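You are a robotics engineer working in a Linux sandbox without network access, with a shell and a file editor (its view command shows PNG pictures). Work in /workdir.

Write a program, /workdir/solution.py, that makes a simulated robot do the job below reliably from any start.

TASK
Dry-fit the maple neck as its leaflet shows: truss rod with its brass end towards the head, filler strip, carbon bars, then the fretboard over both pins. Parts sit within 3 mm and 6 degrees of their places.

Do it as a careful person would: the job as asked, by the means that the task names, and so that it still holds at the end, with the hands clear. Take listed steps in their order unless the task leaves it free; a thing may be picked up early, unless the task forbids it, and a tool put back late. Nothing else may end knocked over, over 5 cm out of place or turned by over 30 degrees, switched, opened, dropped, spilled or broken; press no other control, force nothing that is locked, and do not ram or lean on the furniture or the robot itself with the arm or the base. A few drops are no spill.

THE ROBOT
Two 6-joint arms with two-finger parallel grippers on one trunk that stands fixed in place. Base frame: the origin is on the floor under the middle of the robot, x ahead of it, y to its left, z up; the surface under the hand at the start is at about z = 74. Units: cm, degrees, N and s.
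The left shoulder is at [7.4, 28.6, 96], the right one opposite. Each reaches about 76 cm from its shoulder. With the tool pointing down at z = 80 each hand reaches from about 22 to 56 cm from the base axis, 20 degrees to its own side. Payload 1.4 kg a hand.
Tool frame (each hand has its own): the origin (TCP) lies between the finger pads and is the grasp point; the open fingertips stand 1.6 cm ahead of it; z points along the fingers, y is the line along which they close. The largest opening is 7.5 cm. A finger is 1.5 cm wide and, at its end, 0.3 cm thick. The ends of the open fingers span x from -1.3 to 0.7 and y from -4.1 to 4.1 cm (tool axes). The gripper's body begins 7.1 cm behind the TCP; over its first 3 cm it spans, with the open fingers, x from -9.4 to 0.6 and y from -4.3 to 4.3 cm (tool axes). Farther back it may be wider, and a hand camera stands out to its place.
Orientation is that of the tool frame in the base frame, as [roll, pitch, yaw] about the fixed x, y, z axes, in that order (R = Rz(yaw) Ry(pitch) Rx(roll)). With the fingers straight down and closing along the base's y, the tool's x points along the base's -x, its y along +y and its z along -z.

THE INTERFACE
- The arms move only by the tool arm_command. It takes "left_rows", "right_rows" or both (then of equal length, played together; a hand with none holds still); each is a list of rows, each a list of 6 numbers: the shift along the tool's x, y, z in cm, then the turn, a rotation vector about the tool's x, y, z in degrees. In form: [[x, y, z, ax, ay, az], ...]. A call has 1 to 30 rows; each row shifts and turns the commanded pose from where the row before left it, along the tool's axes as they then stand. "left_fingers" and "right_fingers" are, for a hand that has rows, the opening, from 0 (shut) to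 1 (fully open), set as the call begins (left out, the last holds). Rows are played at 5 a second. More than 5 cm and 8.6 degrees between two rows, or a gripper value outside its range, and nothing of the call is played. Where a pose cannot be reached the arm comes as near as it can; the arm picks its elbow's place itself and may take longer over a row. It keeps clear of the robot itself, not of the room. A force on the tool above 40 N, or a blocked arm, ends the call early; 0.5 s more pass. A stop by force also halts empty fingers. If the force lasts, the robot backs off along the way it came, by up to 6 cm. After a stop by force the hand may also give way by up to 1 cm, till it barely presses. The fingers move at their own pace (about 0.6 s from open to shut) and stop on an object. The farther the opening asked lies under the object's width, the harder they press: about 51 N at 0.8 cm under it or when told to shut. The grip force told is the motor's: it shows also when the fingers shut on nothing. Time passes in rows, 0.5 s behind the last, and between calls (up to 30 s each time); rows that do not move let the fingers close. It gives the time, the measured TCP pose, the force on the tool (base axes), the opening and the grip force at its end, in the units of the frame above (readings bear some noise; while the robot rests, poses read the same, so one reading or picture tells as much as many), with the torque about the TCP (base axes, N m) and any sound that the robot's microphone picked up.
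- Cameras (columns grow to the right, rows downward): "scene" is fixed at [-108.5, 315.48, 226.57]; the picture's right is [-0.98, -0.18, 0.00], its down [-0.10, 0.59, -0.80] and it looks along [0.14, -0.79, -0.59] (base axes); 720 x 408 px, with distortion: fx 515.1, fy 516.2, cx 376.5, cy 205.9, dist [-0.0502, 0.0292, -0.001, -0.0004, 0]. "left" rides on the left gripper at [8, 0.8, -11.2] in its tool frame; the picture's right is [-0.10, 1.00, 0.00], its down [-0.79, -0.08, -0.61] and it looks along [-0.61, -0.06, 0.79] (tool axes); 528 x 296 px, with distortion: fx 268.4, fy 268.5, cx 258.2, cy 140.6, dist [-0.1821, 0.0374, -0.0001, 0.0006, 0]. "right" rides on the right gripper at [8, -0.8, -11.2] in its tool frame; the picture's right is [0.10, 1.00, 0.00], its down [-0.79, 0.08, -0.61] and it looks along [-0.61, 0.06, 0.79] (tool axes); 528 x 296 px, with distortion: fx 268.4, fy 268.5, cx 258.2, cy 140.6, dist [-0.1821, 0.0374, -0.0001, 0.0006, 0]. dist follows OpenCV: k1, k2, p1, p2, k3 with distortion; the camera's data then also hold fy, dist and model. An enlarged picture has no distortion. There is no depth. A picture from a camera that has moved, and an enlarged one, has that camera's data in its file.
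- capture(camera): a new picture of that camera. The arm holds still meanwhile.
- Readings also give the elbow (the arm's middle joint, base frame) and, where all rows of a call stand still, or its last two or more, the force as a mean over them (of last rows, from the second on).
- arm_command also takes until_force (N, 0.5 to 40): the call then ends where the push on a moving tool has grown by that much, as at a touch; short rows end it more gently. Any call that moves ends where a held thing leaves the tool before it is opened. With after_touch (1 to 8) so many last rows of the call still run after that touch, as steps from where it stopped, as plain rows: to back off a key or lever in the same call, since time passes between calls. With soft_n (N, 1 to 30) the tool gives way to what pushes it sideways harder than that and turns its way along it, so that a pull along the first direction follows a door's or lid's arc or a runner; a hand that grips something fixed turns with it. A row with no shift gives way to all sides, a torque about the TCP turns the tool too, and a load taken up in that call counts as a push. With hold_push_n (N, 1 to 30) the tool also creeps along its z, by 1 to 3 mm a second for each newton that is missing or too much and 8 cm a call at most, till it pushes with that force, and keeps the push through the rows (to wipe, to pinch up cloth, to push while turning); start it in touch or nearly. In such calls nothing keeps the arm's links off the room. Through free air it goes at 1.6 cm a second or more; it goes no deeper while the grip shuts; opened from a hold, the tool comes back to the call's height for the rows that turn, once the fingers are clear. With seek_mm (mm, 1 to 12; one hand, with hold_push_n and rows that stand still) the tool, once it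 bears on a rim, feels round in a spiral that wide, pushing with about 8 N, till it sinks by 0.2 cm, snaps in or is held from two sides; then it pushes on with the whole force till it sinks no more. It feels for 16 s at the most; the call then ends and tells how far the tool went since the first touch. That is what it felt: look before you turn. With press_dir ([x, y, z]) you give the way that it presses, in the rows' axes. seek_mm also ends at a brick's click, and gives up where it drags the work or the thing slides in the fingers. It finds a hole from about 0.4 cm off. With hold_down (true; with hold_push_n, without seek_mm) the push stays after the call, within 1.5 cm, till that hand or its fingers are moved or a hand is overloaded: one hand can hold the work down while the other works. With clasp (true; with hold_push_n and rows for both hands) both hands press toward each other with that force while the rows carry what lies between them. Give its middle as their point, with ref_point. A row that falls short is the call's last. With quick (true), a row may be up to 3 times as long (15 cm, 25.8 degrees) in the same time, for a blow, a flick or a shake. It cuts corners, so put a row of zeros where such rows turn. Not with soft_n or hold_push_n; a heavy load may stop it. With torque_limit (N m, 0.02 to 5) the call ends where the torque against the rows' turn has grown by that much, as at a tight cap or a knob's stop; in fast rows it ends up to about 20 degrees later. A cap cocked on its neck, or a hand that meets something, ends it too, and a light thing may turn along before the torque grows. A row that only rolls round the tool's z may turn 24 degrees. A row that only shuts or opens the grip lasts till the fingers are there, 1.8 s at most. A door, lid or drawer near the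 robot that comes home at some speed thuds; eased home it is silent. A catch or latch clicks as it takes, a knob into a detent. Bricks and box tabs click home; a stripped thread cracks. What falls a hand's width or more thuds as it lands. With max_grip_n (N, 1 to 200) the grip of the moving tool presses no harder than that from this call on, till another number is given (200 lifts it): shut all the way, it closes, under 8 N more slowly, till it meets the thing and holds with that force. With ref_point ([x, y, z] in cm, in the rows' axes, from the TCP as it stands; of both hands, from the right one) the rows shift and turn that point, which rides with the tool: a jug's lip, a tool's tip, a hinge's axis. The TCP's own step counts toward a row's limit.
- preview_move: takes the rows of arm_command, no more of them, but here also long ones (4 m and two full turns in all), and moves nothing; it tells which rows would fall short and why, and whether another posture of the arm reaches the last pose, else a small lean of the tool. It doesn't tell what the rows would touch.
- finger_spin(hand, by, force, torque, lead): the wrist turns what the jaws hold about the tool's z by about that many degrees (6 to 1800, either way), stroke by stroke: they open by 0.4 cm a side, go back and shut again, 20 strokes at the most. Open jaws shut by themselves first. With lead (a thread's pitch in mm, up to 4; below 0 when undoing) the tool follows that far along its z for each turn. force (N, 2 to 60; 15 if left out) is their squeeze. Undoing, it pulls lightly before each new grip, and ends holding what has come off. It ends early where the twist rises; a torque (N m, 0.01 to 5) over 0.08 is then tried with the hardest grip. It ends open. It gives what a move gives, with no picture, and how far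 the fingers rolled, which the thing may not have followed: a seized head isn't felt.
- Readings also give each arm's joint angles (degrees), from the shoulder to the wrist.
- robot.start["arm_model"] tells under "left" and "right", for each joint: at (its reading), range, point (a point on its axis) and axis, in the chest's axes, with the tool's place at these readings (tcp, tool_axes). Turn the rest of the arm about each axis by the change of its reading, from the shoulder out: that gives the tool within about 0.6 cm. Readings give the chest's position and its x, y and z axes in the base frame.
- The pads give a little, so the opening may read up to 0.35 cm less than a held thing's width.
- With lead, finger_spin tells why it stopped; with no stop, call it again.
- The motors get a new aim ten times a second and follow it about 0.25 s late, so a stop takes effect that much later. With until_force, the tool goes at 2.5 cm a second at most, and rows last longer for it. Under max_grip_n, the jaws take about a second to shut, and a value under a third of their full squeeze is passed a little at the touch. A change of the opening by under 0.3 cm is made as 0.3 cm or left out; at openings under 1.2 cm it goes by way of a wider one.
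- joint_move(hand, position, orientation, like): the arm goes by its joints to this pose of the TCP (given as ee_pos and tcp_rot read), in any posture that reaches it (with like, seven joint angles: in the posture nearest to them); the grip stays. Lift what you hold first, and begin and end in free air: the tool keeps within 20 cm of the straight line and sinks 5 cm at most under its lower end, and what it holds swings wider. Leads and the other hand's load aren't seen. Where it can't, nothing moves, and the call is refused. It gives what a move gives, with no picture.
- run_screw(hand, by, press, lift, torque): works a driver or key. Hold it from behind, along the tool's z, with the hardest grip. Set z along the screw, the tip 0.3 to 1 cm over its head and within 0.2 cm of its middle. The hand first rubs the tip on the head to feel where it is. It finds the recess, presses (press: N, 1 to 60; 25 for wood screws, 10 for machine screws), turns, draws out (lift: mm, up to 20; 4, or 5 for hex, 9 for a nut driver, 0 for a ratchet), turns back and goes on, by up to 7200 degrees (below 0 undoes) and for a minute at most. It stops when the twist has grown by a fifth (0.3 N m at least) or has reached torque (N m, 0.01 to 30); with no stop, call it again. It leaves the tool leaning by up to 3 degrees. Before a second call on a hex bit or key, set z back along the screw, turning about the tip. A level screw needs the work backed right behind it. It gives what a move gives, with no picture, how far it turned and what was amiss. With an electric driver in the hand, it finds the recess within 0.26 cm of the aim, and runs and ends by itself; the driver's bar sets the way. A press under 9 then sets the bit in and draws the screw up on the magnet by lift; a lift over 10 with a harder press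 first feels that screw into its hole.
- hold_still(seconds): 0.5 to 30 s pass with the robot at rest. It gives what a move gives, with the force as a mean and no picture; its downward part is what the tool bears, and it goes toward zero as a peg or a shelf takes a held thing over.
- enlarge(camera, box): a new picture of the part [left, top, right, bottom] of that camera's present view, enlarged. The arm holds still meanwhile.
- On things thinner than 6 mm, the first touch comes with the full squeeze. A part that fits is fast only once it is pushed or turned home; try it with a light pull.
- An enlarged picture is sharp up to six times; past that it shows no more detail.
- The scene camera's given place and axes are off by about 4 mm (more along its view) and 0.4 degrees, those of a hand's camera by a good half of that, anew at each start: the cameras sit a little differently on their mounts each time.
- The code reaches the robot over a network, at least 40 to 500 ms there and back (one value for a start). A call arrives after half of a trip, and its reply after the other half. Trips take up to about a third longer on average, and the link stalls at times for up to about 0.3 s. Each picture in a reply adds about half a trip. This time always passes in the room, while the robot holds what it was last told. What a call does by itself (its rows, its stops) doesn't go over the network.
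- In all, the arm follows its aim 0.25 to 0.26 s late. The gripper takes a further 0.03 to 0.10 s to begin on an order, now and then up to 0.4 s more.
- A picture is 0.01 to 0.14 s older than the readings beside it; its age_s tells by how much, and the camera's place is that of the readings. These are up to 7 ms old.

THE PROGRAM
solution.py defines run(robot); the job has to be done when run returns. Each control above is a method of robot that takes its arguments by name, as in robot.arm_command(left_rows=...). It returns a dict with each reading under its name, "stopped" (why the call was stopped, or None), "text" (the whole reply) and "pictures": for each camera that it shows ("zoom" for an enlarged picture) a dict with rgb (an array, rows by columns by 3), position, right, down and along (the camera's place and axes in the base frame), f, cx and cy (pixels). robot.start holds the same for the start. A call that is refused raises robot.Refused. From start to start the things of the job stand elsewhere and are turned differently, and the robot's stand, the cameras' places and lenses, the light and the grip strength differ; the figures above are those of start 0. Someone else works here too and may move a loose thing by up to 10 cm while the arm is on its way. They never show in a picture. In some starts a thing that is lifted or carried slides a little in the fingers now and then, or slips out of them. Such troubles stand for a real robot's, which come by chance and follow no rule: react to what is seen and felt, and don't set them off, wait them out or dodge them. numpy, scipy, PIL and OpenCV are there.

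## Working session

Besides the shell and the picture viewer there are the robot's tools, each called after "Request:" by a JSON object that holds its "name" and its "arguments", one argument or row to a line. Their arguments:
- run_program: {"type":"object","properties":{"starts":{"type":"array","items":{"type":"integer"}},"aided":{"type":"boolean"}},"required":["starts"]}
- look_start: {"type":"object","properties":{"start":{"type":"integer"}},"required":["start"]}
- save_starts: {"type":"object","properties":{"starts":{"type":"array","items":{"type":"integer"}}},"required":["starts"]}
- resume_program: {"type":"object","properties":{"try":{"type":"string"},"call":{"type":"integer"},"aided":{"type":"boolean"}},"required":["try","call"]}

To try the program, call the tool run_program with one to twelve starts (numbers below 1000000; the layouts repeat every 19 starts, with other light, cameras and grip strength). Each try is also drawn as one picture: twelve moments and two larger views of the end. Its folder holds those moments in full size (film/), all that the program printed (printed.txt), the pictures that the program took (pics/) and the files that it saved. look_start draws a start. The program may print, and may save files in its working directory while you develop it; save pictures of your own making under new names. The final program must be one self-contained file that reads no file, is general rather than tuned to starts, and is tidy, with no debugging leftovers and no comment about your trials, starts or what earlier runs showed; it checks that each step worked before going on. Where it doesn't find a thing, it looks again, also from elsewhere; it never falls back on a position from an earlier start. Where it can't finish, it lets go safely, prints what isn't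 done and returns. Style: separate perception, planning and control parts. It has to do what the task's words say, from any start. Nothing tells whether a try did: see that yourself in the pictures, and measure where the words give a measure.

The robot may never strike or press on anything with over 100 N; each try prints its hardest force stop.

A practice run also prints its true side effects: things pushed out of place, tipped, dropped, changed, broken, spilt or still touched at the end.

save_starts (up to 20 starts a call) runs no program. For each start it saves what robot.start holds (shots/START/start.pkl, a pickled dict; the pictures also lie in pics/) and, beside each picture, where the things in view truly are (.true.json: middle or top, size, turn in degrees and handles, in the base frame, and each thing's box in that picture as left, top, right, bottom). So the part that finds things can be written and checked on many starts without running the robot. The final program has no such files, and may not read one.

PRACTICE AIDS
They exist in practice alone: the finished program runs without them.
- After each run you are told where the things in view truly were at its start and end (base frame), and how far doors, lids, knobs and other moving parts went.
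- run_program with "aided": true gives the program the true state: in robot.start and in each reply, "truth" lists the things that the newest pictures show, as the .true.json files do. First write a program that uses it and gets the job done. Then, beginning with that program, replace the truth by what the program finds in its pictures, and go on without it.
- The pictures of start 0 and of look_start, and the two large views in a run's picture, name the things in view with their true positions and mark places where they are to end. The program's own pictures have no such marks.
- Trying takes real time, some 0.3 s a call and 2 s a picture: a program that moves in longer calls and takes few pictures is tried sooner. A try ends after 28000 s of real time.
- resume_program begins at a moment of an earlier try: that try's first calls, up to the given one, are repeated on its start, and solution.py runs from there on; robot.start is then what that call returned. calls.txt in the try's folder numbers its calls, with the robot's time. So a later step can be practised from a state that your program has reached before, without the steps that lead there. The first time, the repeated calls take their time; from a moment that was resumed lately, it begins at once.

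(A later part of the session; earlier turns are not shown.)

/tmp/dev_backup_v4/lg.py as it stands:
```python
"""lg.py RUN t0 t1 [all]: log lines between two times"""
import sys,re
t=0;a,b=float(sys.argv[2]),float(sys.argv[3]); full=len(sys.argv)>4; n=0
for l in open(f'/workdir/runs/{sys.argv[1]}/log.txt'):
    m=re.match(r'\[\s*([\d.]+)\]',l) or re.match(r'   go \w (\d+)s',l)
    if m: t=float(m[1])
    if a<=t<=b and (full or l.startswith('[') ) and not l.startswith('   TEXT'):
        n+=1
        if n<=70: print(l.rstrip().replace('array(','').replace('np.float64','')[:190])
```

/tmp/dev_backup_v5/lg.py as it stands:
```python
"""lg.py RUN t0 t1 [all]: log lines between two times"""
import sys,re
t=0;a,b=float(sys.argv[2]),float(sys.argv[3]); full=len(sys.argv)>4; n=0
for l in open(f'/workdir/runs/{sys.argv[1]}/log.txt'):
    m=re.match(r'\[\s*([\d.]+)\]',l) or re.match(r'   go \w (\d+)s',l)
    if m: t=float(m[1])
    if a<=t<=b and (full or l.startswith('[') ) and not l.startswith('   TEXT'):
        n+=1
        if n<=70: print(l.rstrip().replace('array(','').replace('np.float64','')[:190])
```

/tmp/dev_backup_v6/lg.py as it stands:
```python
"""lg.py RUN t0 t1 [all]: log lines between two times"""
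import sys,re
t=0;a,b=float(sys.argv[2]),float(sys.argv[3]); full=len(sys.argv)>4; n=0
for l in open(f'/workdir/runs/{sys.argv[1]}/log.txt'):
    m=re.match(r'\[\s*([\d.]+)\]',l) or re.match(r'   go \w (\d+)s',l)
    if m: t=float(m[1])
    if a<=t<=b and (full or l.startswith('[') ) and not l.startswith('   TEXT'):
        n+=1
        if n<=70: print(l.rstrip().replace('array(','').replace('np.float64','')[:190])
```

```bash
cd /workdir; cat dev/c8_survey.py
```

```text
# ======================================================================================
# Looking round: where the neck and the parts are
# ======================================================================================

class Scout:
    def __init__(self, belief, planner, driver, neck):
        self.belief, self.planner, self.driver, self.neck = belief, planner, driver, neck
        self.aligned = set()  # the hands whose cameras have been measured against the neck

    # ---- single pictures

    def look(self, hand, bodies=(), at=None):
        """Takes a picture, enlarged round the points at if given, and fits the neck and these bodies in it."""
        picture = self.driver.capture(hand) if at is None else self.driver.enlarge(hand, at)
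        if picture is None:
            return [None] * len(bodies)
        if hand not in self.aligned:
            self.align(self.neck_guesses(hand))
        else:
            self.sight(hand, self.neck, 0.75)
        return [None if body.fitted else self.sight(hand, body, 0.6) for body in bodies]

    def sight(self, hand, body, enough):
        """What the last picture shows of the body. If it seems to be absent, the arm's play may have jumped."""
        verdict, before = self.belief.observe(hand, body, enough), self.belief.saved()
        if verdict == ABSENT and body.holder is None and self.belief.match(hand, body).count >= 30:
            self.belief.shake(hand, 0.5, 3)
            verdict = self.belief.observe(hand, body, max(enough, 0.75))
            if verdict == ABSENT and body is not self.neck:
                self.belief.restore(before)
        return verdict

    def magnify(self, hand, body, end):
        """What an enlarged picture shows of one end of the body."""
        if self.driver.enlarge(hand, apply(self.belief.pose(body), body.end_patch(end, 8))) is None:
            return None
        return self.belief.observe(hand, body, 0.7)

    def view(self, hands, targets, bearings, distance, elevation):
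        """Brings one of these hands to where it sees the targets from such a side, and takes a picture. Tells which."""
        for hand in hands:
            others = self.belief.joints(other(hand))
            postures = self.planner.viewpoints(hand, targets, bearings, others, distance, elevation)
            if self.driver.travel_to_any(hand, postures):
                self.look(hand)
                return hand
        return None

    def overlook(self, hands, targets, turn=0.0):
        """A view from high up on the robot's side."""
        bearing = heading(self.belief.pose(self.neck)) - self.planner.outward() * np.pi / 2 + turn
        return self.view(hands, targets, [bearing], 34, 65)

    # ---- the neck

    def find_neck(self):
        """Finds the neck in pictures from high up, and with it the first measure of each arm's errors."""
        tips = {hand: [self.belief.match(hand, self.belief.arms[hand].tips)] for hand in HANDS}
        unmeasured = self.belief.saved()
        for lean, facing in ((22, 0), (22, 35), (22, -35), (8, 0), (35, 0)):
            for hand, side in (("left", 1), ("right", -1)):
                joints = self.planner.posture(hand, frame((31, 15 * side, 101), pointing_down(rad(facing), rad(lean))))
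                self.driver.travel_to_any(hand, [joints])
                self.driver.enlarge(hand, apply(self.belief.tool(hand), self.belief.arms[hand].tips.shape.points))
                tips[hand].append(self.belief.match(hand, self.belief.arms[hand].tips))
                self.driver.capture(hand)
                tips[hand].append(self.belief.match(hand, self.belief.arms[hand].tips))
            self.align([guess for hand in HANDS for guess in self.neck_guesses(hand)])
            if self.aligned and self.confirms_neck():
                break
            self.belief.restore(unmeasured)
            self.neck.anchor, self.aligned = None, set()
        else:
            raise Trouble("the neck was not found")
        for hand in HANDS:
            best = max(filter(None, tips[hand]), key=lambda samples: samples.weights.sum())
            self.belief.absorb(hand, self.belief.arms[hand].tips, best)

    def neck_guesses(self, hand):
        """Places all over the hand's last picture at which the neck's edges fit."""
        picture, camera, hidden = self.belief.arms[hand].picture, self.belief.camera(hand), self.belief.hider(hand)
        view, guesses = TopView(TABLE_Z + NECK_HEIGHT), []
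        view.add(picture, camera, hidden)
        for pose in candidates(view, "neck"):
            for turned, along in itertools.product((pose, reversed_pose(pose)), np.arange(-12, 13, 3)):
                guess = turned @ frame(along * X_AXIS)
                sight = np.r_[0.06 * (inverse(guess) @ camera)[:3, 3], 0, 0, 0]  # its distance is in doubt too
                doubt = np.diag(np.r_[1.2, 0.15, 0.3, rad([3, 3, 1])] ** 2) + np.outer(sight, sight)
                samples = fit_shape(picture, self.neck.shape, inverse(camera) @ guess, doubt, hidden)[1]
                if samples is not None and samples.quality > 0.86 and samples.end_quality > 0.6:
                    guesses.append((hand, guess, samples))
        return guesses

    def align(self, guesses):
        """Takes in the best guess of each hand that agrees with what is known of the neck."""
        for hand, guess, samples in sorted(guesses, key=lambda item: -item[2].evidence):
            if self.neck.anchor is None:
                self.belief.put(self.neck, guess, (5, 3, 0.03, 0.02, 0.02, 6))
            near = inverse(self.belief.pose(self.neck)) @ guess
            if hand not in self.aligned and near[0, 0] > 0.95 and np.hypot(*near[:2, 3]) < 10:
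                self.belief.absorb(hand, self.neck, samples)
                self.aligned.add(hand)

    def confirms_neck(self):
        """Whether both hands' cameras find the neck, and both of its ends hold up in enlarged pictures."""
        def stretch(end):
            return apply(self.belief.pose(self.neck), [(end * x, 0, 0) for x in (17, 24, 5)])

        left_end = np.sign(self.belief.pose(self.neck)[1, 0])
        for hand, end in zip(HANDS, (left_end, -left_end)):
            for turn in rad([0, 30, -30]):
                if hand not in self.aligned:
                    self.overlook([hand], stretch(end), turn)
        if len(self.aligned) < 2:
            return False
        for hands, end in zip((HANDS, HANDS[::-1]), (left_end, -left_end)):
            if not any(self.magnify(hand, self.neck, end) == WHOLE for hand in hands):
                hand = self.overlook(hands, stretch(end))
                if hand is None or self.magnify(hand, self.neck, end) != WHOLE:
                    return False
        return True

    # ---- the parts

    def find(self, part):
        """Looks for the part, from several places if need be: first where it got lost, or on its side of the neck."""
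        usual = first = 11 if part.kind == "board" else -16
        if part.last_place is not None:
            _, y, _ = apply(inverse(self.belief.pose(self.neck)), part.last_place)
            first = np.clip(self.planner.outward() * y, -18, 11)
        for outward, turn in ((first, 0), (usual + 6, 25), (usual - 6, -25), (0, 0)):
            views = self.survey(outward, rad(turn))
            for identify in [self.identify] * (part.last_place is None) + [self.identify_fallen] * part.disturbed:
                if identify(part, views):
                    return
                part.anchor = None
        raise Trouble(f"the {part.name} was not found")

    def survey(self, outward, turn):
        """Views from above, for things on the rests and on the neck, of the table this far outward of the neck."""
        neck, y = self.belief.pose(self.neck), self.planner.outward() * outward
        stretches = [apply(neck, [(x, y + aside, -1.5) for x, aside in zip(xs, (0, 0, 0, 0, -4, 4))])
                     for xs in ((-8, -14, -22, 2, -10, -10), (14, 20, 27, 4, 16, 16))]
        views, posted = [TopView(TABLE_Z + floor + TopView.OVER_FLOOR) for floor in (REST_HEIGHT, NECK_HEIGHT)], []
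        for hands, targets in zip((HANDS, HANDS[::-1]), sorted(stretches, key=lambda points: -points[0, 1])):
            hand = self.overlook(hands, targets, turn)
            posted.append(hand)
            for view in views if hand else ():
                view.add(self.belief.arms[hand].picture, self.belief.camera(hand), self.belief.hider(hand))
        for hand in HANDS:
            if hand not in posted:
                self.look(hand)
        return views

    def places(self, part, view, kind):
        """Poses at which the view may show the part, each with the share of it that lies over the neck or its jig."""
        neck = self.belief.pose(self.neck)
        for pose in candidates(view, kind, neck[:3, 0]):
            x, y, _ = np.abs(apply(inverse(neck) @ pose, part.axis())).T
            share = np.mean((x < NECK_LENGTH / 2) & (y < JIG_HALF_WIDTH + 0.6))
            yield raised(pose, part.height - TopView.OVER_FLOOR), share

    def identify(self, part, views):
        """Takes the best place on a rest that enlarged pictures bear out, if any."""
        doubt, rated = (0.6, 0.35, 0.03, 0.5, 0.05, 1), []
        for pose, share in self.places(part, views[0], part.kind):
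            self.belief.put(part, pose, doubt)
            matches = [(hand, self.belief.match(hand, part)) for hand in HANDS]
            matches = [(hand, samples) for hand, samples in matches if samples is not None and samples.quality > 0.6]
            if matches and share < 0.3:
                rated.append((sum(samples.evidence for _, samples in matches), pose, matches))
        say('candidates', [(round(float(score), 1), pose[:3, 3].round(1)) for score, pose, *_ in rated])
        for _, pose, matches in sorted(rated, key=lambda item: -item[0])[:3]:
            self.belief.put(part, pose, doubt)
            if self.confirms(part, *max(matches, key=lambda match: match[1].evidence)):
                return True
        return False

    def identify_fallen(self, part, views):
        """The same for a part that may lie anyhow, also on the neck. Its colour and its last place rate the places."""
        rated = []
        for view in views:
            for pose, share in self.places(part, view, "fallen board" if part.kind == "board" else part.kind):
                score = view.resemblance(part.kind, pose, part.length)
                if score > 0.3 and (share > 0 or view is views[0]):
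                    distance = 0 if part.last_place is None else np.linalg.norm(pose[:2, 3] - part.last_place[:2])
                    rated.append((score - distance / (15 if part.kind == "bar" else 70), pose))  # both bars look alike
        say('candidates', [(round(float(score), 2), pose[:3, 3].round(1)) for score, pose in rated])
        for _, pose in sorted(rated, key=lambda item: -item[0])[:3]:
            if self.examine(part, pose):
                return True
            part.anchor = None
            part.set_overturned(False)
        return False

    def confirms(self, part, hand, samples):
        """Takes in these matches if enlarged pictures of the part's ends bear them out."""
        before = self.belief.saved()
        self.belief.absorb(hand, part, samples)
        ends = [{self.magnify(hand, part, end) for hand in HANDS} - {None, SIDES} for end in (-1, 1)]
        say('ends', ends)
        if any(ends) and all(WHOLE in verdicts for verdicts in ends if verdicts):
            return True
        self.belief.restore(before)
        return False

    def nearest_hands(self, point):
        return sorted(HANDS, key=lambda hand: np.linalg.norm(self.belief.arms[hand].chain.points[0] - point))

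    def section_of(self, part, pose):
        """Looks at a fallen part from both sides and from above. Gives its middle's pose, or None."""
        belief = self.belief
        targets, far = apply(pose, np.outer((0, 7, -7, 10, -10), X_AXIS)), -np.sign(inverse(pose)[1, 3])
        sections = [CrossSection(part, frame((x, y, TABLE_Z), heading(pose) * Z_AXIS)) for x, y, _ in targets[[2, 1]]]
        for sides, elevation in (([-90], 35), ([-90], 70), ([60, 120], 60)):
            bearings = heading(pose) + far * rad(sides)
            hand = self.view(self.nearest_hands(targets[0]), targets, bearings, 24, elevation)
            table = table_colour(np.log(belief.arms[hand].picture.rgb[::2, ::2] + 10)) if hand else None
            for section in sections if table is not None else ():
                outline = section.points(section.places[50::50, [0, -1]].ravel(), [[-2], [2]])
                picture = self.driver.enlarge(hand, outline.reshape(-1, 3))
                if picture is not None:
                    section.add(picture, belief.camera(hand), belief.hider(hand, [self.neck]), table)
        for section in sections:
            section.keep_out_of(self.neck.shape.solids, belief.pose(self.neck))
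        return sections[0].joined(sections[1])

    def examine(self, part, pose):
        """Finds out how a fallen part lies near this pose, and tells whether its ends bear that out."""
        belief, middle, verdicts = self.belief, self.section_of(part, pose), []
        if middle is None:
            return False
        ways = attitudes(part, middle)
        for end in (-1, 1):
            targets = apply(middle, end * (part.length / 2 - np.array([[1], [-2], [-4], [6], [11]])) * X_AXIS)
            bearings = heading(middle) + (end < 0) * np.pi + rad([60, -60])
            hand = self.view(self.nearest_hands(targets[0]), targets, bearings, 23, 55)
            if hand is None:
                continue
            shots = [belief.arms[hand].picture, self.driver.enlarge(hand, apply(middle, part.end_patch(end, 10)))]
            if not verdicts:
                self.choose_attitude(part, ways, hand, shots)
            verdicts.append([belief.observe(hand, part, 0.6) for _ in belief.recall(hand, shots)][-1])
        say('examined', verdicts, part.overturned, belief.pose(part)[:3, 3], round(np.degrees(roll_of(belief.pose(part)))))
        return WHOLE in verdicts and ABSENT not in verdicts

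    def choose_attitude(self, part, ways, hand, shots):
        """Puts the part down in the one of these ways that fits the hand's pictures best."""
        belief, before, scores = self.belief, self.belief.saved(), []

        def put(overturned, middle):
            belief.restore(before)
            part.set_overturned(overturned)
            doubt = (1, 0.1 + 0.03 * part.width, 0.1 + 0.05 * part.width, 4, 0.8, 0.6)
            belief.put(part, middle @ frame(part.height / 2 * Z_AXIS), doubt)

        for way in ways:
            put(*way)
            for _ in belief.recall(hand, shots):
                belief.observe(hand, part, 0.6)
            matches = [belief.match(hand, part) for _ in belief.recall(hand, shots)]
            scores.append(sum(samples.evidence for samples in filter(None, matches)))
        say('   attitudes', np.round(scores, 1))
        put(*ways[np.argmax(scores)])

    def choose_tilt(self, part):
        """A held part may have tipped between the pads. Gives it the tilt that fits new pictures best."""
        for hand in HANDS:
            self.look(hand)
        belief, anchor, before = self.belief, part.anchor, self.belief.saved()

        def tilt(angle):
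            belief.restore(before)
            part.anchor = turned_about(TIP_Z * Z_AXIS, rotation(angle * Y_AXIS)) @ anchor
            belief.loosen(part, (0.8, 0.05, 0.3, 1, 2.5, 0.5))
            return sum(samples.evidence for samples in filter(None, [belief.match(hand, part) for hand in HANDS]))

        say('tilts', np.array([tilt(angle) for angle in rad(np.arange(-24, 25, 4))]).round())
        tilt(max(rad(np.arange(-24, 25, 4)), key=tilt))

    def shows_brass(self, hand, rod, end):
        """Whether the hand's last picture shows brass at this end of the rod; None if wood is in the way."""
        picture = self.belief.arms[hand].picture
        x, z = grid(SLEEVE_X + end * (NUT_X - SLEEVE_X + np.linspace(-0.6, 0.6, 5)), np.linspace(-0.8, -0.1, 8))
        points = np.c_[x, 0 * x, z] + np.array([-2.5, 0, 2.5])[:, None, None] * Y_AXIS
        pixels = picture.project(apply(inverse(self.belief.camera(hand)) @ self.belief.pose(rod), points))
        left, middle, right = np.percentile(np.log(picture.colours(pixels) + 10) @ YELLOWER, 70, axis=1)
        table = np.percentile(np.log(picture.rgb[::4, ::4] + 10) @ YELLOWER, 30)
        say('brass', end, np.array([left, middle, right, table]))
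        return True if middle > min(left, right) + 0.3 else False if middle < table + 0.25 else None

    # ---- strips in their channels, by the hand's last picture

    def neck_colours(self, hand, xs, ys, z):
        """The colours at a grid of points in the neck's axes, and for each x whether its points are in sight."""
        x, y = grid(xs, ys)
        points = apply(inverse(self.belief.camera(hand)) @ self.belief.pose(self.neck), np.c_[x, y, 0 * x + z])
        picture = self.belief.arms[hand].picture
        pixels = picture.project(points)
        seen = picture.contains(pixels, 2) & ~self.belief.hider(hand)(points)
        return picture.colours(pixels).reshape(len(xs), -1, 3), seen.reshape(len(xs), -1).all(axis=1)

    def channel_tint(self, hand, strip, aside=0.0):
        """The log colour in the strip's channel, this far beside its middle, as against the wood on both sides."""
        ys = strip.seat[1] + np.array([aside, -0.69, 0.69])
        colours, seen = self.neck_colours(hand, np.arange(-17, 17.1, 0.5), ys, 0)
        return np.median([1, -0.5, -0.5] @ np.log(colours[seen] + 3), axis=0) if seen.sum() >= 5 else np.full(3, np.nan)

    def shows_in_channel(self, hand, strip):
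        """Whether the strip's colour fills its channel; None if the channel is out of sight."""
        red, green, blue = self.channel_tint(hand, strip)
        say('   colour', hand[0], np.round([red - green, blue - red], 2))
        if np.isnan(red):
            return None
        return red - green > 0.27 if strip.kind == "filler" else blue - red > (0.3 if strip.kind == "rod" else 0.12)

    def shows_from_above(self, hand, rod):
        """Whether the rod lies in its channel, which is so deep that this takes a view from straight above."""
        neck = self.belief.pose(self.neck)
        _, y, z = apply(inverse(neck), self.belief.camera(hand)[:3, 3])
        if abs(y) < 0.25 * z:
            self.look(hand)
            if self.shows_in_channel(hand, rod):
                return True
        targets = apply(neck, np.outer((0, 6, -6, 12, -12), X_AXIS))
        hand = self.view([hand, other(hand)], targets, heading(neck) + rad([0, 180]), 20, 75)
        return bool(hand and self.shows_in_channel(hand, rod))

    def lies_flush(self, hand, strip):
        """A strip that stands out hides a rim of its channel. The rod lies so deep that the far wall shows over it."""
        _, y, z = (inverse(self.belief.pose(self.neck)) @ self.belief.camera(hand))[:3, 3]
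        red, _, blue = self.channel_tint(hand, strip, -0.2 * np.sign(y))
        say('far wall', strip.kind, round(blue - red, 2), round(y / z, 2))
        if strip.kind == "rod" and abs(y) > 0.45 * z and blue - red > 0.8:
            return False
        samples = self.belief.match(hand, self.neck)
        if samples is None:
            return True
        aside = samples.shape.points[samples.index, 1] - strip.seat[1]
        rims = [samples.matched(samples.long & (np.abs(side * aside - 0.33) < 0.1)) for side in (-1, 1)]
        say('rims', rims)
        return not any(rim < 0.6 for rim in rims)

    def slide_in_channel(self, hand, filler, end):
        """How far the filler has slid toward the head, by where its red stops at this end; NaN if that is hidden."""
        slides = np.arange(-1.5, 2, 0.02)
        xs = filler.seat[0] + end * filler.length / 2 + slides
        colours, seen = self.neck_colours(hand, xs, (-0.15, 0, 0.15), filler.seat[2])
        red = colours.mean(axis=1) @ REDDER
        falls = end * (red[:-6] - red[6:]) * seen[:-6] * seen[6:]
        say('slide', end, 'at %.2f fall %.1f of %.1f second %.1f' % (slides[3 + falls.argmax()], falls.max(), red.max(), falls[np.abs(np.arange(len(falls)) - falls.argmax()) > 10].max()), seen.mean())
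        return slides[3 + falls.argmax()] if seen[np.abs(slides) < 0.7].all() and falls.max() > 3 else np.nan
```

```bash
cd /workdir; python3 dev/lg.py 068_start4 1200 1400 all | cut -c1-220 | head -90; cat dev/sh.py; cat dev/pp.py
```

```text
   go r 1201s #1065 [ 28.9 -27.6  97. ] dq [-32.3  -7.7   3.2  14.5   4.1  26.2] eq [ 0.  -0.3  0.1  0.2  0.2  0.7] e [-0.11 -0.01  0.09] F [1.1, 1.4, 0.0] gap 7.5
   go l 1205s #1066 [42.3 -1.7 84. ] dq [ -3.2  55.3 -48.  -18.5   4.8 -87.8] eq [ 0.1 -0.5  1.3 -1.   0.3  0.2] e [-0.12  0.05 -0.14] F [-5.2, 3.8, -0.5] gap 7.5
   go r 1209s #1067 [ 41.  -21.8  94.4] dq [ -0.5   2.8   9.  -38.8 -31.3 -50.7] eq [-0.4  0.2 -0.1  0.3  0.   0.5] e [-0.06 -0.22 -0.14] F [-0.2, 0.8, 0.0] gap 7.5
   pic 644 r z1.0 neck 81/0.96 bar 89/0.88/1.00
   pic 645 l z1.0 neck 213/0.99 bar 46/0.89 |neck [-0.07  0.05 -0.14] [-0.15  0.18  0.15]
   pic 646 r z4.3 bar 126/0.98/0.99
[1209.2] see [3, 2, 3]
   go l 1212s #1071 [42.  -1.9 79.3] dq [-0.1  3.6  3.7 -7.  -0.2 -0.1] eq [ 0.2 -0.2  0.8 -0.6  0.1  0.3] e [-0.2  -0.03 -0.15] F [-2.0, 2.2, 1.5] gap 2.69
   pic 647 l z2.3 neck 50/1.00 bar 65/1.00
[1212.5] grasp miss [-0.15 -0.08  1.33]
   go l 1215s #1073 [42.  -1.9 77.8] dq [-0.1  1.6  0.2 -1.7 -0.  -0.3] eq [ 0.1 -0.2  0.9 -0.6  0.1  0.2] e [-0.19  0.08 -0.23] F [-0.6, 1.3, 0.3] gap 2.69
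   pic 648 l z2.2 neck 39/1.00 bar 65/1.00
[1214.8] grasp miss [-0.21 -0.03 -0.22]
   go l 1217s #1075 [42.2 -2.1 78.1] dq [-0.1  0.2 -0.9  0.6 -0.1 -0.1] eq [ 0.1 -0.3  0.1 -0.2  0.1  0. ] e [ 0.07 -0.1   0.19] F [0.9, 1.0, 1.9] gap 2.69
   pic 649 l z2.2 neck 44/1.00 bar 65/1.00
[1217.4] grasp miss [ 0.15 -0.06  0.19]
   go l 1220s #1077 [42.  -2.  77.8] dq [-0.1  0.3 -0.1  0.2 -0.1 -0.1] eq [ 0.1 -0.1  0.5 -0.3  0.1  0.1] e [-0.13  0.05 -0.13] F [0.4, 1.3, 1.9] gap 2.69
   pic 650 l z2.2 neck 41/1.00 bar 65/1.00
[1220.1] grasp miss [-0.13 -0.05 -0.16]
[1221.9] thickness 0.51
   pic 651 l z2.2 neck 39/1.00 bar 56/1.00
[1221.9] TIP second carbon bar 15
   go l 1227s #1082 [41.8 -1.8 77.4] dq [  0.3 -12.3  26.  -28.3   0.6  -0.2] eq [-0.1  1.2 -1.6  1.2  0.1  0.4] e [ 0.15 -0.09 -0.33] F [5.3, -4.6, -2.9] gap 1.39
   go l 1233s #1084 [42.1 -1.6 83.7] dq [ -0.3   6.6 -30.5  37.8  -0.8  -0.2] eq [-0.2 -0.   0.3  0.  -0.5  0.1] e [-0.1   0.1  -0.13] F [-5.5, 3.9, -0.2] gap 0.41
   pic 652 l z2.2 neck 115/1.00 bar 56/0.51
   pic 653 r z1.0 neck 40/0.95 bar 85/0.65/0.41 bar 89/0.67/0.55 |bar [-0.03  0.01  0.14] [ 0.    2.43 -0.22]
   pic 654 l z1.0 neck 246/0.94 bar 24/0.53
   pic 655 r z4.6 neck 23/0.90 bar 128/0.28/0.44
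[1232.6] see [1, 0, 0]
   pic 656 l z1.0 neck 247/0.95
   pic 657 r z1.0 neck 44/0.97 bar 79/0.47 bar 83/0.51/0.27 bar 78/0.57 bar 85/0.73/0.61 bar 89/0.76/0.59 bar 86/0.72/0.71 bar 88/0.74/0.49
[1232.6] tilts [-8. -1.  2. 10. 13. 12. 12. 11. 16. 15. 15.  3.  2.]
   pic 658 r z1.0 neck 63/0.96 bar 88/0.86/1.00 |bar [-0.1   0.02  0.38] [-0.01  3.15 -0.15]
   pic 659 l z1.0 neck 248/0.95 bar 26/0.96
   pic 660 r z4.0 neck 51/0.96 bar 128/1.00/1.00
[1232.6] see [3, 2, 3]
[1232.6] TILT [-0.39 13.72  0.1 ] True
   go l 1238s #1094 [42.  -1.4 87.2] dq [-0.1 -1.6 -6.   7.6 -0.1  0. ] eq [-0.   0.6 -0.   0.3  0.1 -0. ] e [-0.14  0.17 -0.46] F [2.2, -2.1, -1.6] gap 0.39
[1238.4] second carbon bar sunk 3.9 in hand 0.39 [-0.08  0.02 -0.84] [-0.11 13.34  0.28]
   go l 1241s #1095 [37.2 16.  84. ] dq [-18.1 -37.7  68.6 -42.6  -9.  -22.1] eq [-0.   0.6 -1.6  1.4  0.1 -0.1] e [ 0.33 -0.1   0.25] F [3.2, -1.5, -0.5] gap 0.39
   go r 1244s #1096 [46.6 -1.5 88.6] dq [ 27.   32.5 -30.4  -3.    6.9   6.4] eq [-0.6 -0.2  0.3  0.1  0.4  0.7] e [ 0.14 -0.56 -0.04] F [-4.2, -2.6, 0.2] gap 7.5
   pic 661 r z1.0 neck 285/0.98 bar 66/0.80/0.83 |bar [ 0.19 -0.02 -0.01] [-0.01  0.43  0.09]
   pic 662 l z1.0 neck 144/0.99 bar 25/0.97
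   pic 663 r z3.2 neck 350/0.99 bar 121/1.00/1.00
[1244.5] see [3, 2, 3]
   go l 1248s #1100 [37.  16.  80.4] dq [ -0.2   4.4   5.5 -10.5  -0.5  -0.2] eq [-0.1  0.5 -1.6  1.5 -0.  -0.1] e [ 0.37 -0.08  0.22] F [0.5, 0.8, 2.5] gap 0.41
   pic 664 l z2.4 neck 233/0.98 bar 54/0.99
   pic 665 r z2.5 neck 425/0.98 bar 138/0.97/1.00
[1247.7] hover sW [-0.2   0.28  0.73 -0.19  0.24  1.21 -0.19  0.19  1.69]
[1247.7] TROUBLE the fingertips reach below the second carbon bar
   go l 1250s #1103 [37.4 16.2 84.6] dq [-0.1 -5.9 -3.9  9.8 -0.1 -0.1] eq [-0.5  0.3 -0.9  0.8 -0.5 -0.6] e [0.25 0.07 0.17] F [-0.2, -1.2, -2.4] gap 0.39
[1250.5] LAY DOWN
   go r 1255s #1104 [ 29.  -27.6  97. ] dq [-25.4 -35.2  21.1  41.4  23.7  42.4] eq [-0.1 -0.3 -0.1 -0.   0.   0.7] e [0.08 0.02 0.14] F [4.0, 0.6, 1.8] gap 7.5
   go l 1257s #1105 [41.7 -1.6 82.2] dq [ 19.4  26.7 -33.    2.6  10.9  22.8] eq [ 0.   0.2 -0.1  0.3  0.1  0.1] e [-0.08  0.04 -0.1 ] F [-3.3, 4.0, -0.5] gap 0.39
   go l 1260s #1106 [42.2 -1.8 77.6] dq [-0.   5.4  3.1 -8.8 -0.1 -0.1] eq [-0.2  0.4 -1.1  0.8  0.4 -0.2] e [ 0.39 -0.01  0.16] F [3.7, -1.3, 4.5] gap 0.41
   go l 1266s #1109 [42.4 -1.5 83.3] dq [-0.1 -6.6 -4.1 10.5 -0.  -0. ] eq [ 0.   0.6 -0.2 -0.   0.1  0. ] e [ 0.01  0.02 -0.39] F [0.5, 0.6, -2.2] gap 1.39
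[1267.4] second carbon bar left [41.92 -0.97 76.48] grip [-0.21 -0.    1.3 ] [  0. -10.   0.]
   go l 1269s #1111 [42.7 -1.8 84.4] dq [ -0.   13.  -27.4  27.6  -0.1   0.4] eq [-0.2 -0.5  0.8 -0.5 -0.2  0.1] e [-0.03  0.15 -0.  ] F [-5.3, 3.8, 0.3] gap 7.5
   go r 1273s #1112 [ 41.4 -21.8  95. ] dq [ -0.5   3.4   7.3 -37.9 -31.  -50.7] eq [-0.3 -0.1 -0.1  0.4  0.3  0.6] e [-0.08 -0.25  0.01] F [0.8, 0.5, 1.0] gap 7.5
   pic 666 r z1.0 neck 89/0.97 bar 91/0.78/0.78
   pic 667 l z1.0 neck 213/0.98 bar 45/0.43 bar 45/0.43 bar 44/0.53
   pic 668 r z4.3 bar 127/0.73/0.69 bar 126/0.74/0.68
[1273.3] see [3, 0, 3]
   go l 1277s #1116 [42.4 -2.2 79.7] dq [ 0.2  3.4  4.6 -7.7 -0.3 -0.1] eq [-0.1 -0.3  0.8 -0.8 -0.3  0.1] e [-0.    0.02 -0.11] F [1.1, 0.5, 1.5] gap 2.7
   pic 669 l z2.7 neck 30/1.00 bar 64/0.50 bar 64/0.50 bar 65/0.49
[1276.6] TROUBLE the second carbon bar is no longer where it was
   go l 1281s #1119 [42.2 -2.3 85.7] dq [ 0.  -3.9 -6.9 10.7  0.1 -0. ] eq [ 0.3 -0.2  0.5 -0.7  0.1  0.3] e [-0.09 -0.21 -0.02] F [3.5, -1.9, -0.5] gap 3.91
   go r 1284s #1120 [ 28.8 -27.5  97. ] dq [ 1.  -3.2 -7.3 37.7 31.  49.3] eq [-0.1 -0.3 -0.2  0.3  0.1  0.8] e [-0.06  0.01  0.18] F [-0.2, -1.2, -2.6] gap 7.5
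   go l 1288s #1121 [29.4 28.4 97.7] dq [-37.3 -50.6  45.9  15.8  -1.5   1.8] eq [-0.5 -0.3 -1.1  0.9 -0.5 -0. ] e [0.06 0.06 0.57] F [3.4, -0.3, 0.9] gap 7.5
   go l 1292s #1122 [21.9  9.8 96.3] dq [38.3 -4.   8.3 -3.8  1.4 82.9] eq [ 0.5 -0.2 -1.4  1.1  0.   0.6] e [-0.03 -0.28  0.68] F [3.0, -1.0, 1.0] gap 7.5
import sys,cv2; sys.path.insert(0,'/workdir/dev')
from dbg import sheet
d=sys.argv[1]; d=d if d.startswith('v/') else f'runs/{d}/dbg'
ns=[]
for a in sys.argv[2:]:
    if '-' in a: x,y=a.split('-'); ns+=list(range(int(x),int(y)+1))
    else: ns.append(int(a))
ims=[cv2.imread(f'/workdir/{d}/{n:03d}.jpg') for n in ns]
sheet([i for i in ims if i is not None],2 if len(ns)<=4 else 3,'/workdir/v/s.png')
"""pp.py RUN_startS call call ... -> v/s.png : the program's own pictures of these calls"""
import sys,glob,cv2,numpy as np
d='/workdir/runs/'+sys.argv[1]
L=[l.split() for l in open(d+'/calls.txt') if l[0].isdigit()]
P=[p for p in sorted(glob.glob(d+'/pics/*.png')) if '/000_' not in p]
pic=dict(zip([int(l[0]) for l in L if l[3] in('capture','enlarge')],P)); ims=[]
for c in map(int,sys.argv[2:]):
    im=cv2.resize(cv2.imread(pic[c]),(528,296),interpolation=cv2.INTER_AREA); cv2.putText(im,f'#{c} {pic[c].split("_")[-1][:-4]}',(4,18),0,.6,(0,255,255),2); ims.append(im)
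while len(ims)%3: ims.append(0*ims[0])
cv2.imwrite('/workdir/v/s.png',np.vstack([np.hstack(ims[i:i+3]) for i in range(0,len(ims),3)]))
```

```bash
cd /workdir; cat dev/c4_belief.py
```

```text
# ======================================================================================
# Perception 2: one estimate (a Kalman filter) of the arms' errors and the things' poses
# ======================================================================================

# What a picture shows of a thing: nothing; long edges, but no end where one should be; long edges only; an end too.
ABSENT, ENDLESS, SIDES, WHOLE = range(4)


class Body:
    """A rigid thing. Its pose is anchor, in its holder's tool axes or the base's, changed by a twist of the state."""

    def __init__(self, name, kind, shapes, size=(0, 0, 0), seat=(0, 0, 0), depth=0.0, balance=0.0):
        self.name, self.kind, self.size = name, kind, size
        self.shapes = shapes               # upright, and overturned if that makes a difference
        self.set_overturned(False)
        self.seat = np.array(seat, float)  # where its origin belongs, in the neck's axes
        self.depth = depth                 # how far the fingertips reach down its sides
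        self.balance = balance             # the x of its centre of mass
        self.anchor, self.holder, self.slot = None, None, None
        self.fitted = False
        self.disturbed = False             # something has gone wrong with it, so it may lie anyhow
        self.last_place = None             # where it was when it got lost
        self.source = None                 # its pose and its holder's as it was taken up from where it lay

    def set_overturned(self, overturned):
        """An overturned board lies face down, a strip on its side. Shape, size and frame then go by the upper face."""
        self.overturned, self.shape = overturned, self.shapes[int(overturned)]
        self.length, self.width, self.height = self.size
        if overturned and self.kind != "board":
            self.width, self.height = self.height, self.width

    def axis(self, count=15):
        return np.linspace(-0.5, 0.5, count)[:, None] * self.length * X_AXIS

    def end_patch(self, end, span):
        """Points round one end of the body, and so far along it."""
        return np.array([(end * (self.length / 2 - x), y, 0) for x in np.linspace(-2.5, span, 8) for y in (-3.2, 3.2)])


class ArmState:
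    """What the robot reports of one arm, and where its errors lie in the state."""

    SIZE = 30

    def __init__(self, start, hand, first):
        self.hand, self.chain = hand, Chain(start, hand)
        self.offsets, self.sag, self.play, self.slack, self.mount = (
            slice(k, k + 6) for k in range(first, first + self.SIZE, 6))
        self.side = np.zeros(6)  # the way that each joint last turned
        self.read(start)
        self.picture = self.lens = Picture(start["pictures"][hand])
        self.told_mount = inverse(self.told) @ self.picture.told_pose
        self.tips = Body("fingertips", "fingertips", [fingertip_shape()])
        self.tips.anchor, self.tips.holder = np.eye(4), hand

    def read(self, reply):
        turn = Rotation.from_euler("xyz", reply[self.hand + "_tcp_rot"], degrees=True).as_matrix()
        self.told = frame(reply[self.hand + "_ee_pos"], turn)
        self.motors = rad(reply[self.hand + "_joint angles"])[Chain.MOVING]
        self.gap = reply[self.hand + "_finger_gap"]


class Belief:
    OFFSET = rad([2.0, 1.5, 1.5, 3.0, 3.0, 3.0])        # joint zero errors
    SAG = rad([0.0, 0.17, 0.1, 0.3, 0.5, 0.0])          # bending for each N m of weight
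    SAG_DOUBT = rad([0.01, 0.15, 0.2, 0.5, 1.0, 0.3])
    SLACK = rad([0.2, 0, 0, 0, 0.03, 0.03])             # how far a link stays behind its motor
    SLACK_DOUBT = rad([0.08, 0.01, 0.01, 0.01, 0.08, 0.08])
    PLAY = rad([0.13, 0.08, 0.1, 0.15, 0.15, 0.18])     # the part that changes from move to move
    MOUNT = np.r_[0.2, 0.2, 0.3, rad([0.3] * 3)]

    def __init__(self, start, bodies):
        self.arms = {hand: ArmState(start, hand, ArmState.SIZE * k) for k, hand in enumerate(HANDS)}
        self.bodies = bodies
        for k, body in enumerate(bodies):
            body.slot = slice(2 * ArmState.SIZE + 6 * k, 2 * ArmState.SIZE + 6 * k + 6)
        self.state = np.zeros(bodies[-1].slot.stop)
        self.spread = np.eye(len(self.state))
        for arm in self.arms.values():
            self.state[arm.sag], self.state[arm.slack] = self.SAG, self.SLACK
            for slot, doubt in ((arm.offsets, self.OFFSET), (arm.sag, self.SAG_DOUBT), (arm.play, self.PLAY),
                                (arm.slack, self.SLACK_DOUBT), (arm.mount, self.MOUNT)):
                self.spread[slot, slot] = np.diag(doubt ** 2)

    def saved(self):
        return self.state.copy(), self.spread.copy()

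    def restore(self, saved):
        self.state, self.spread = (values.copy() for values in saved)

    # ---- the arms

    def read(self, reply):
        for arm in self.arms.values():
            before = arm.motors
            arm.read(reply)
            self.shake(arm.hand, np.exp(-np.abs(arm.motors - before).max() / rad(3)))

    def shake(self, hand, kept, scale=1):
        """Keeps only this share of what is known of the arm's play."""
        play = self.arms[hand].play
        self.state[play] *= kept
        self.spread[play] *= kept
        self.spread[:, play] *= kept
        self.spread[play, play] += np.diag((1 - kept ** 2) * (scale * self.PLAY) ** 2)

    def joints(self, hand):
        """The arm's posture: the motors' readings without the slack."""
        arm = self.arms[hand]
        return arm.motors - self.state[arm.slack] * arm.side

    def true_joints(self, hand, joints=None):
        arm = self.arms[hand]
        joints = self.joints(hand) if joints is None else joints
        sag = self.state[arm.sag] * arm.chain.weight_torques(joints)
        return joints + self.state[arm.offsets] + self.state[arm.play] + sag

    def tool(self, hand):
        arm = self.arms[hand]
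        true, read = arm.chain.forward(np.array([self.true_joints(hand), arm.motors]))
        return true @ inverse(read) @ arm.told

    def mount(self, hand):
        arm = self.arms[hand]
        return arm.told_mount @ frame(*self.state[arm.mount].reshape(2, 3))

    def camera(self, hand):
        return self.tool(hand) @ self.mount(hand)

    def tool_rates(self, hand):
        """The twist of the tool, about the base's origin, for each entry of the state."""
        arm = self.arms[hand]
        rates, twists = np.zeros((6, len(self.state))), arm.chain.twists(self.true_joints(hand))
        rates[:, arm.offsets] = rates[:, arm.play] = twists
        rates[:, arm.sag] = twists * arm.chain.weight_torques(arm.motors)
        rates[:, arm.slack] = -twists * arm.side
        return rates

    # ---- the things

    def local(self, body):
        return body.anchor @ frame(*self.state[body.slot].reshape(2, 3)) if body.slot else body.anchor

    def pose(self, body):
        return self.tool(body.holder) @ self.local(body) if body.holder else self.local(body)

    def body_rates(self, body):
        rates = self.tool_rates(body.holder) if body.holder else np.zeros((6, len(self.state)))
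        if body.slot:
            rates[:, body.slot] += adjoint(self.pose(body))
        return rates

    def held(self, hand):
        return [body for body in self.bodies if body.holder == hand]

    def thickness(self, hand):
        """How thick a thing the fingers hold; the pads give a little."""
        return self.arms[hand].gap + 0.12

    def feel(self, hand, body):
        """The fingers' opening tells whether a strip in them is upright or on its side."""
        if body.kind in ("rod", "bar") and abs(self.thickness(hand) - body.height) < 0.06:
            body.set_overturned(not body.overturned)
            self.loosen(body, (0, 0, 0.15, 0, 0, 0))

    def in_fingers(self, hand, body):
        return self.thickness(hand) > 0.95 * body.width - 0.18

    def put(self, body, pose, doubt):
        """Forgets what was known of the body; it is now thought to lie at pose."""
        body.anchor, body.holder = pose, None
        self.state[body.slot] = self.spread[body.slot] = self.spread[:, body.slot] = 0
        self.loosen(body, doubt)

    def forget(self, body):
        if body.anchor is not None:
            body.last_place = self.pose(body)[:3, 3]
        body.anchor, body.holder, body.fitted, body.disturbed = None, None, False, True
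        body.set_overturned(False)

    def reframe(self, body, change):
        """The body has not moved, but its frame has by this change."""
        rates = np.eye(len(self.state))
        rates[body.slot, body.slot] = adjoint(inverse(change))
        self.spread = rates @ self.spread @ rates.T
        body.anchor, self.state[body.slot] = self.local(body) @ change, 0

    def loosen(self, body, doubt):
        """The body may have moved by about so many cm along and degrees round its axes. A held strip cannot roll."""
        free = (1, 1, 1, body.holder is None or body.kind == "board", 1, 1)
        self.spread[body.slot, body.slot] += np.diag((np.r_[doubt[:3], rad(doubt[3:])] * free) ** 2 + 1e-10)

    def hand_over(self, body, holder):
        """From now on the body moves with this hand, or (None) stays where it is."""
        pose, rates = self.pose(body), self.body_rates(body)
        change = np.eye(len(self.state))
        change[body.slot] = adjoint(inverse(pose)) @ (rates - self.tool_rates(holder) if holder else rates)
        self.spread = change @ self.spread @ change.T
        body.anchor, body.holder = inverse(self.tool(holder)) @ pose if holder else pose, holder
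        self.state[body.slot] = 0

    def learn(self, rates, surprise, doubt):
        """Takes in a measurement that is linear in the state."""
        gain = self.spread @ rates.T @ np.linalg.inv(rates @ self.spread @ rates.T + np.diag(np.square(doubt)))
        self.state = self.state + gain @ surprise
        self.spread = self.spread - gain @ rates @ self.spread

    # ---- pictures

    def take(self, hand, data):
        arm = self.arms[hand]
        arm.picture = Picture(data)
        arm.told = arm.picture.told_pose @ inverse(arm.told_mount)
        return arm.picture

    def recall(self, hand, pictures):
        """Goes through pictures that the hand took since the last move, making each its last picture."""
        for picture in filter(None, pictures):
            self.arms[hand].picture = picture
            yield

    def hider(self, hand, bodies=()):
        """A test of which points, in the axes of this hand's camera, are covered by the robot or by these things."""
        camera = self.camera(hand)
        solids = [(self.pose(body), solid, 0.03) for body in bodies for solid in body.shape.solids]
        solids.append((np.eye(4), BEAM, 0.5))
        for arm in self.arms.values():
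            tool, margin = self.tool(arm.hand), 0.15 if arm.hand == hand else 0.4
            solids.append((tool, GRIPPER_BODY, margin))
            solids += [(tool @ frame(side * arm.gap / 2 * Y_AXIS), solid, margin)
                       for side in FINGERS for solid in FINGERS[side]]
        solids = [(inverse(pose) @ camera, solid, margin) for pose, solid, margin in solids]

        balls = np.concatenate([arm.chain.balls(self.true_joints(arm.hand))[:Chain.LINK_BALLS + 5 * (arm.hand != hand)]
                                for arm in self.arms.values()])
        centres = apply(inverse(camera), balls[:, :3])

        def hidden(points):
            along = unit(points) @ centres.T
            nearest = np.clip(along, 0, np.linalg.norm(points, axis=1, keepdims=True))
            by_arms = (centres ** 2).sum(axis=1) - 2 * nearest * along + nearest ** 2 < balls[:, 3] ** 2
            by_solids = [solid.blocks(pose[:3, 3], apply(pose, points), margin) for pose, solid, margin in solids]
            return by_arms.any(axis=1) | np.any(by_solids, axis=0)
        return hidden

    def relative(self, hand, body):
        """The body's pose in the camera's axes, and its twist there for each entry of the state."""
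        pose, camera = self.pose(body), self.camera(hand)
        rates = self.body_rates(body) - self.tool_rates(hand)
        rates[:, self.arms[hand].mount] -= adjoint(camera)
        return inverse(camera) @ pose, adjoint(inverse(pose)) @ rates

    def match(self, hand, body, slide=0.0):
        """Seeks the body's edges in the hand's last picture, as far out as it is in doubt."""
        pose, rates = self.relative(hand, body)
        spread = rates @ self.spread @ rates.T + np.diag([slide ** 2, 0, 0, 0, 0, 0]) + 1e-9 * np.eye(6)
        others = [other for other in self.bodies if other is not body and other.anchor is not None and not other.fitted]
        hidden = self.hider(hand, others) if body.slot else lambda points: np.zeros(len(points), bool)
        return fit_shape(self.arms[hand].picture, body.shape, pose, spread, hidden)[1]

    def absorb(self, hand, body, samples):
        """Corrects the estimate by matched edges."""
        before = self.state
        for round_ in range(5):
            pose, rates = self.relative(hand, body)
            miss = samples.found - samples.offsets_at(pose)
            weights = samples.weights / (1 + (miss / (2 * samples.error)) ** 2) if round_ > 1 else samples.weights
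            moves = samples.rates_at(pose)
            information = samples.information(weights, moves)
            wanted = moves.T @ (weights * samples.share / samples.error ** 2 * miss)
            gain = self.spread @ rates.T @ np.linalg.inv(np.eye(6) + information @ rates @ self.spread @ rates.T)
            self.state = before + gain @ (wanted + information @ rates @ (self.state - before))
        self.spread = self.spread - gain @ information @ rates @ self.spread
        self.spread = (self.spread + self.spread.T) / 2
        # A large correction spoils the linear picture of what has been measured before; that counts as more play.
        jolt = max(np.abs(self.state - before)[arm.offsets].max() for arm in self.arms.values())
        for arm in self.arms.values():
            self.spread[arm.play, arm.play] += (0.15 * jolt) ** 2 * np.eye(6)

    def observe(self, hand, body, enough):
        """Fits the body in the hand's last picture, and tells what of it is there; None if it is out of view."""
        samples = self.match(hand, body)
        if samples is None:
            return None
        if samples.quality < enough:
            return ABSENT
        if body.kind != "neck" and samples.end_quality < 0.7:
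            slid = self.match(hand, body, 1.0)
            if slid is not None and slid.quality >= enough and slid.end_quality > max(0.55, samples.end_quality + 0.2):
                self.loosen(body, (1.0, 0, 0, 0, 0, 0))
                samples = slid
        if samples.end_quality < 0.5:
            samples.weights = samples.weights * samples.long
        self.absorb(hand, body, samples)
        return SIDES if np.isnan(samples.end_quality) else WHOLE if samples.end_quality >= 0.5 else ENDLESS
```

```bash
cd /workdir; python3 dev/lg.py 068_start4 1292 1340 all | cut -c1-200 | grep -v '^   go' | head -60; python3 dev/sh.py 068_start4 666-669
```

```text
   pic 670 l z1.0 neck 299/0.94
   pic 671 r z1.0 neck 338/0.96
[1295.0] candidates [(0.91, [41.5, -1.3, 76.1])), (-0.96, [46.9, 18.8, 76.1])), (-0.94, [44. , 18.2, 78.4]))]
   pic 672 r z1.0 neck 162/0.98
   pic 673 r z3.4
   pic 674 r z2.8
   pic 675 r z1.0 neck 390/0.99
   pic 676 r z3.0
   pic 677 r z2.8
   pic 678 r z1.0 neck 114/0.93
   pic 679 r z4.0
   pic 680 r z3.2
[1311.3]    votes 10.058515548706055
[1311.3]    section 0 [36.24  3.35 75.74] [47.07 -5.53 75.98] 10.1
   pic 681 l z1.0 neck 297/0.95
   pic 682 l z2.8 bar 155/0.75/0.97 bar 156/0.75/1.00 |bar [ 0.    0.08 -0.09] [ 0.27 -0.16 -0.38] |bar [-0.02  0.19 -0.01] [-0.87 -0.18 -0.14]
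[1314.4]    attitudes [11.5]
   pic 683 r z1.0 neck 210/0.98
   pic 684 r z2.7 bar 144/0.71/1.00 |bar [ 0.05 -0.04 -0.17] [0.55 0.43 0.2 ]
[1321.7] examined [3, 3] False [41.66 -1.12 76.29] 0
[1321.7] second carbon bar left [41.66 -1.12 76.29] grip [-0.5  -0.    1.33] [  0. -20.   0.]
   pic 685 r z1.0 neck 31/0.84 bar 99/0.96/1.00 |bar [-0.    0.21  0.11] [-0.9   0.28 -0.12]
   pic 686 l z1.0 neck 211/0.93 bar 37/0.47 bar 37/0.47 bar 38/0.50
   pic 687 r z3.8 neck 13/0.78 bar 128/0.60/0.95 bar 128/0.60/0.95 bar 127/0.60/0.91
[1335.5] see [3, 0, 0]
[1335.5] TROUBLE the second carbon bar is no longer where it was
```

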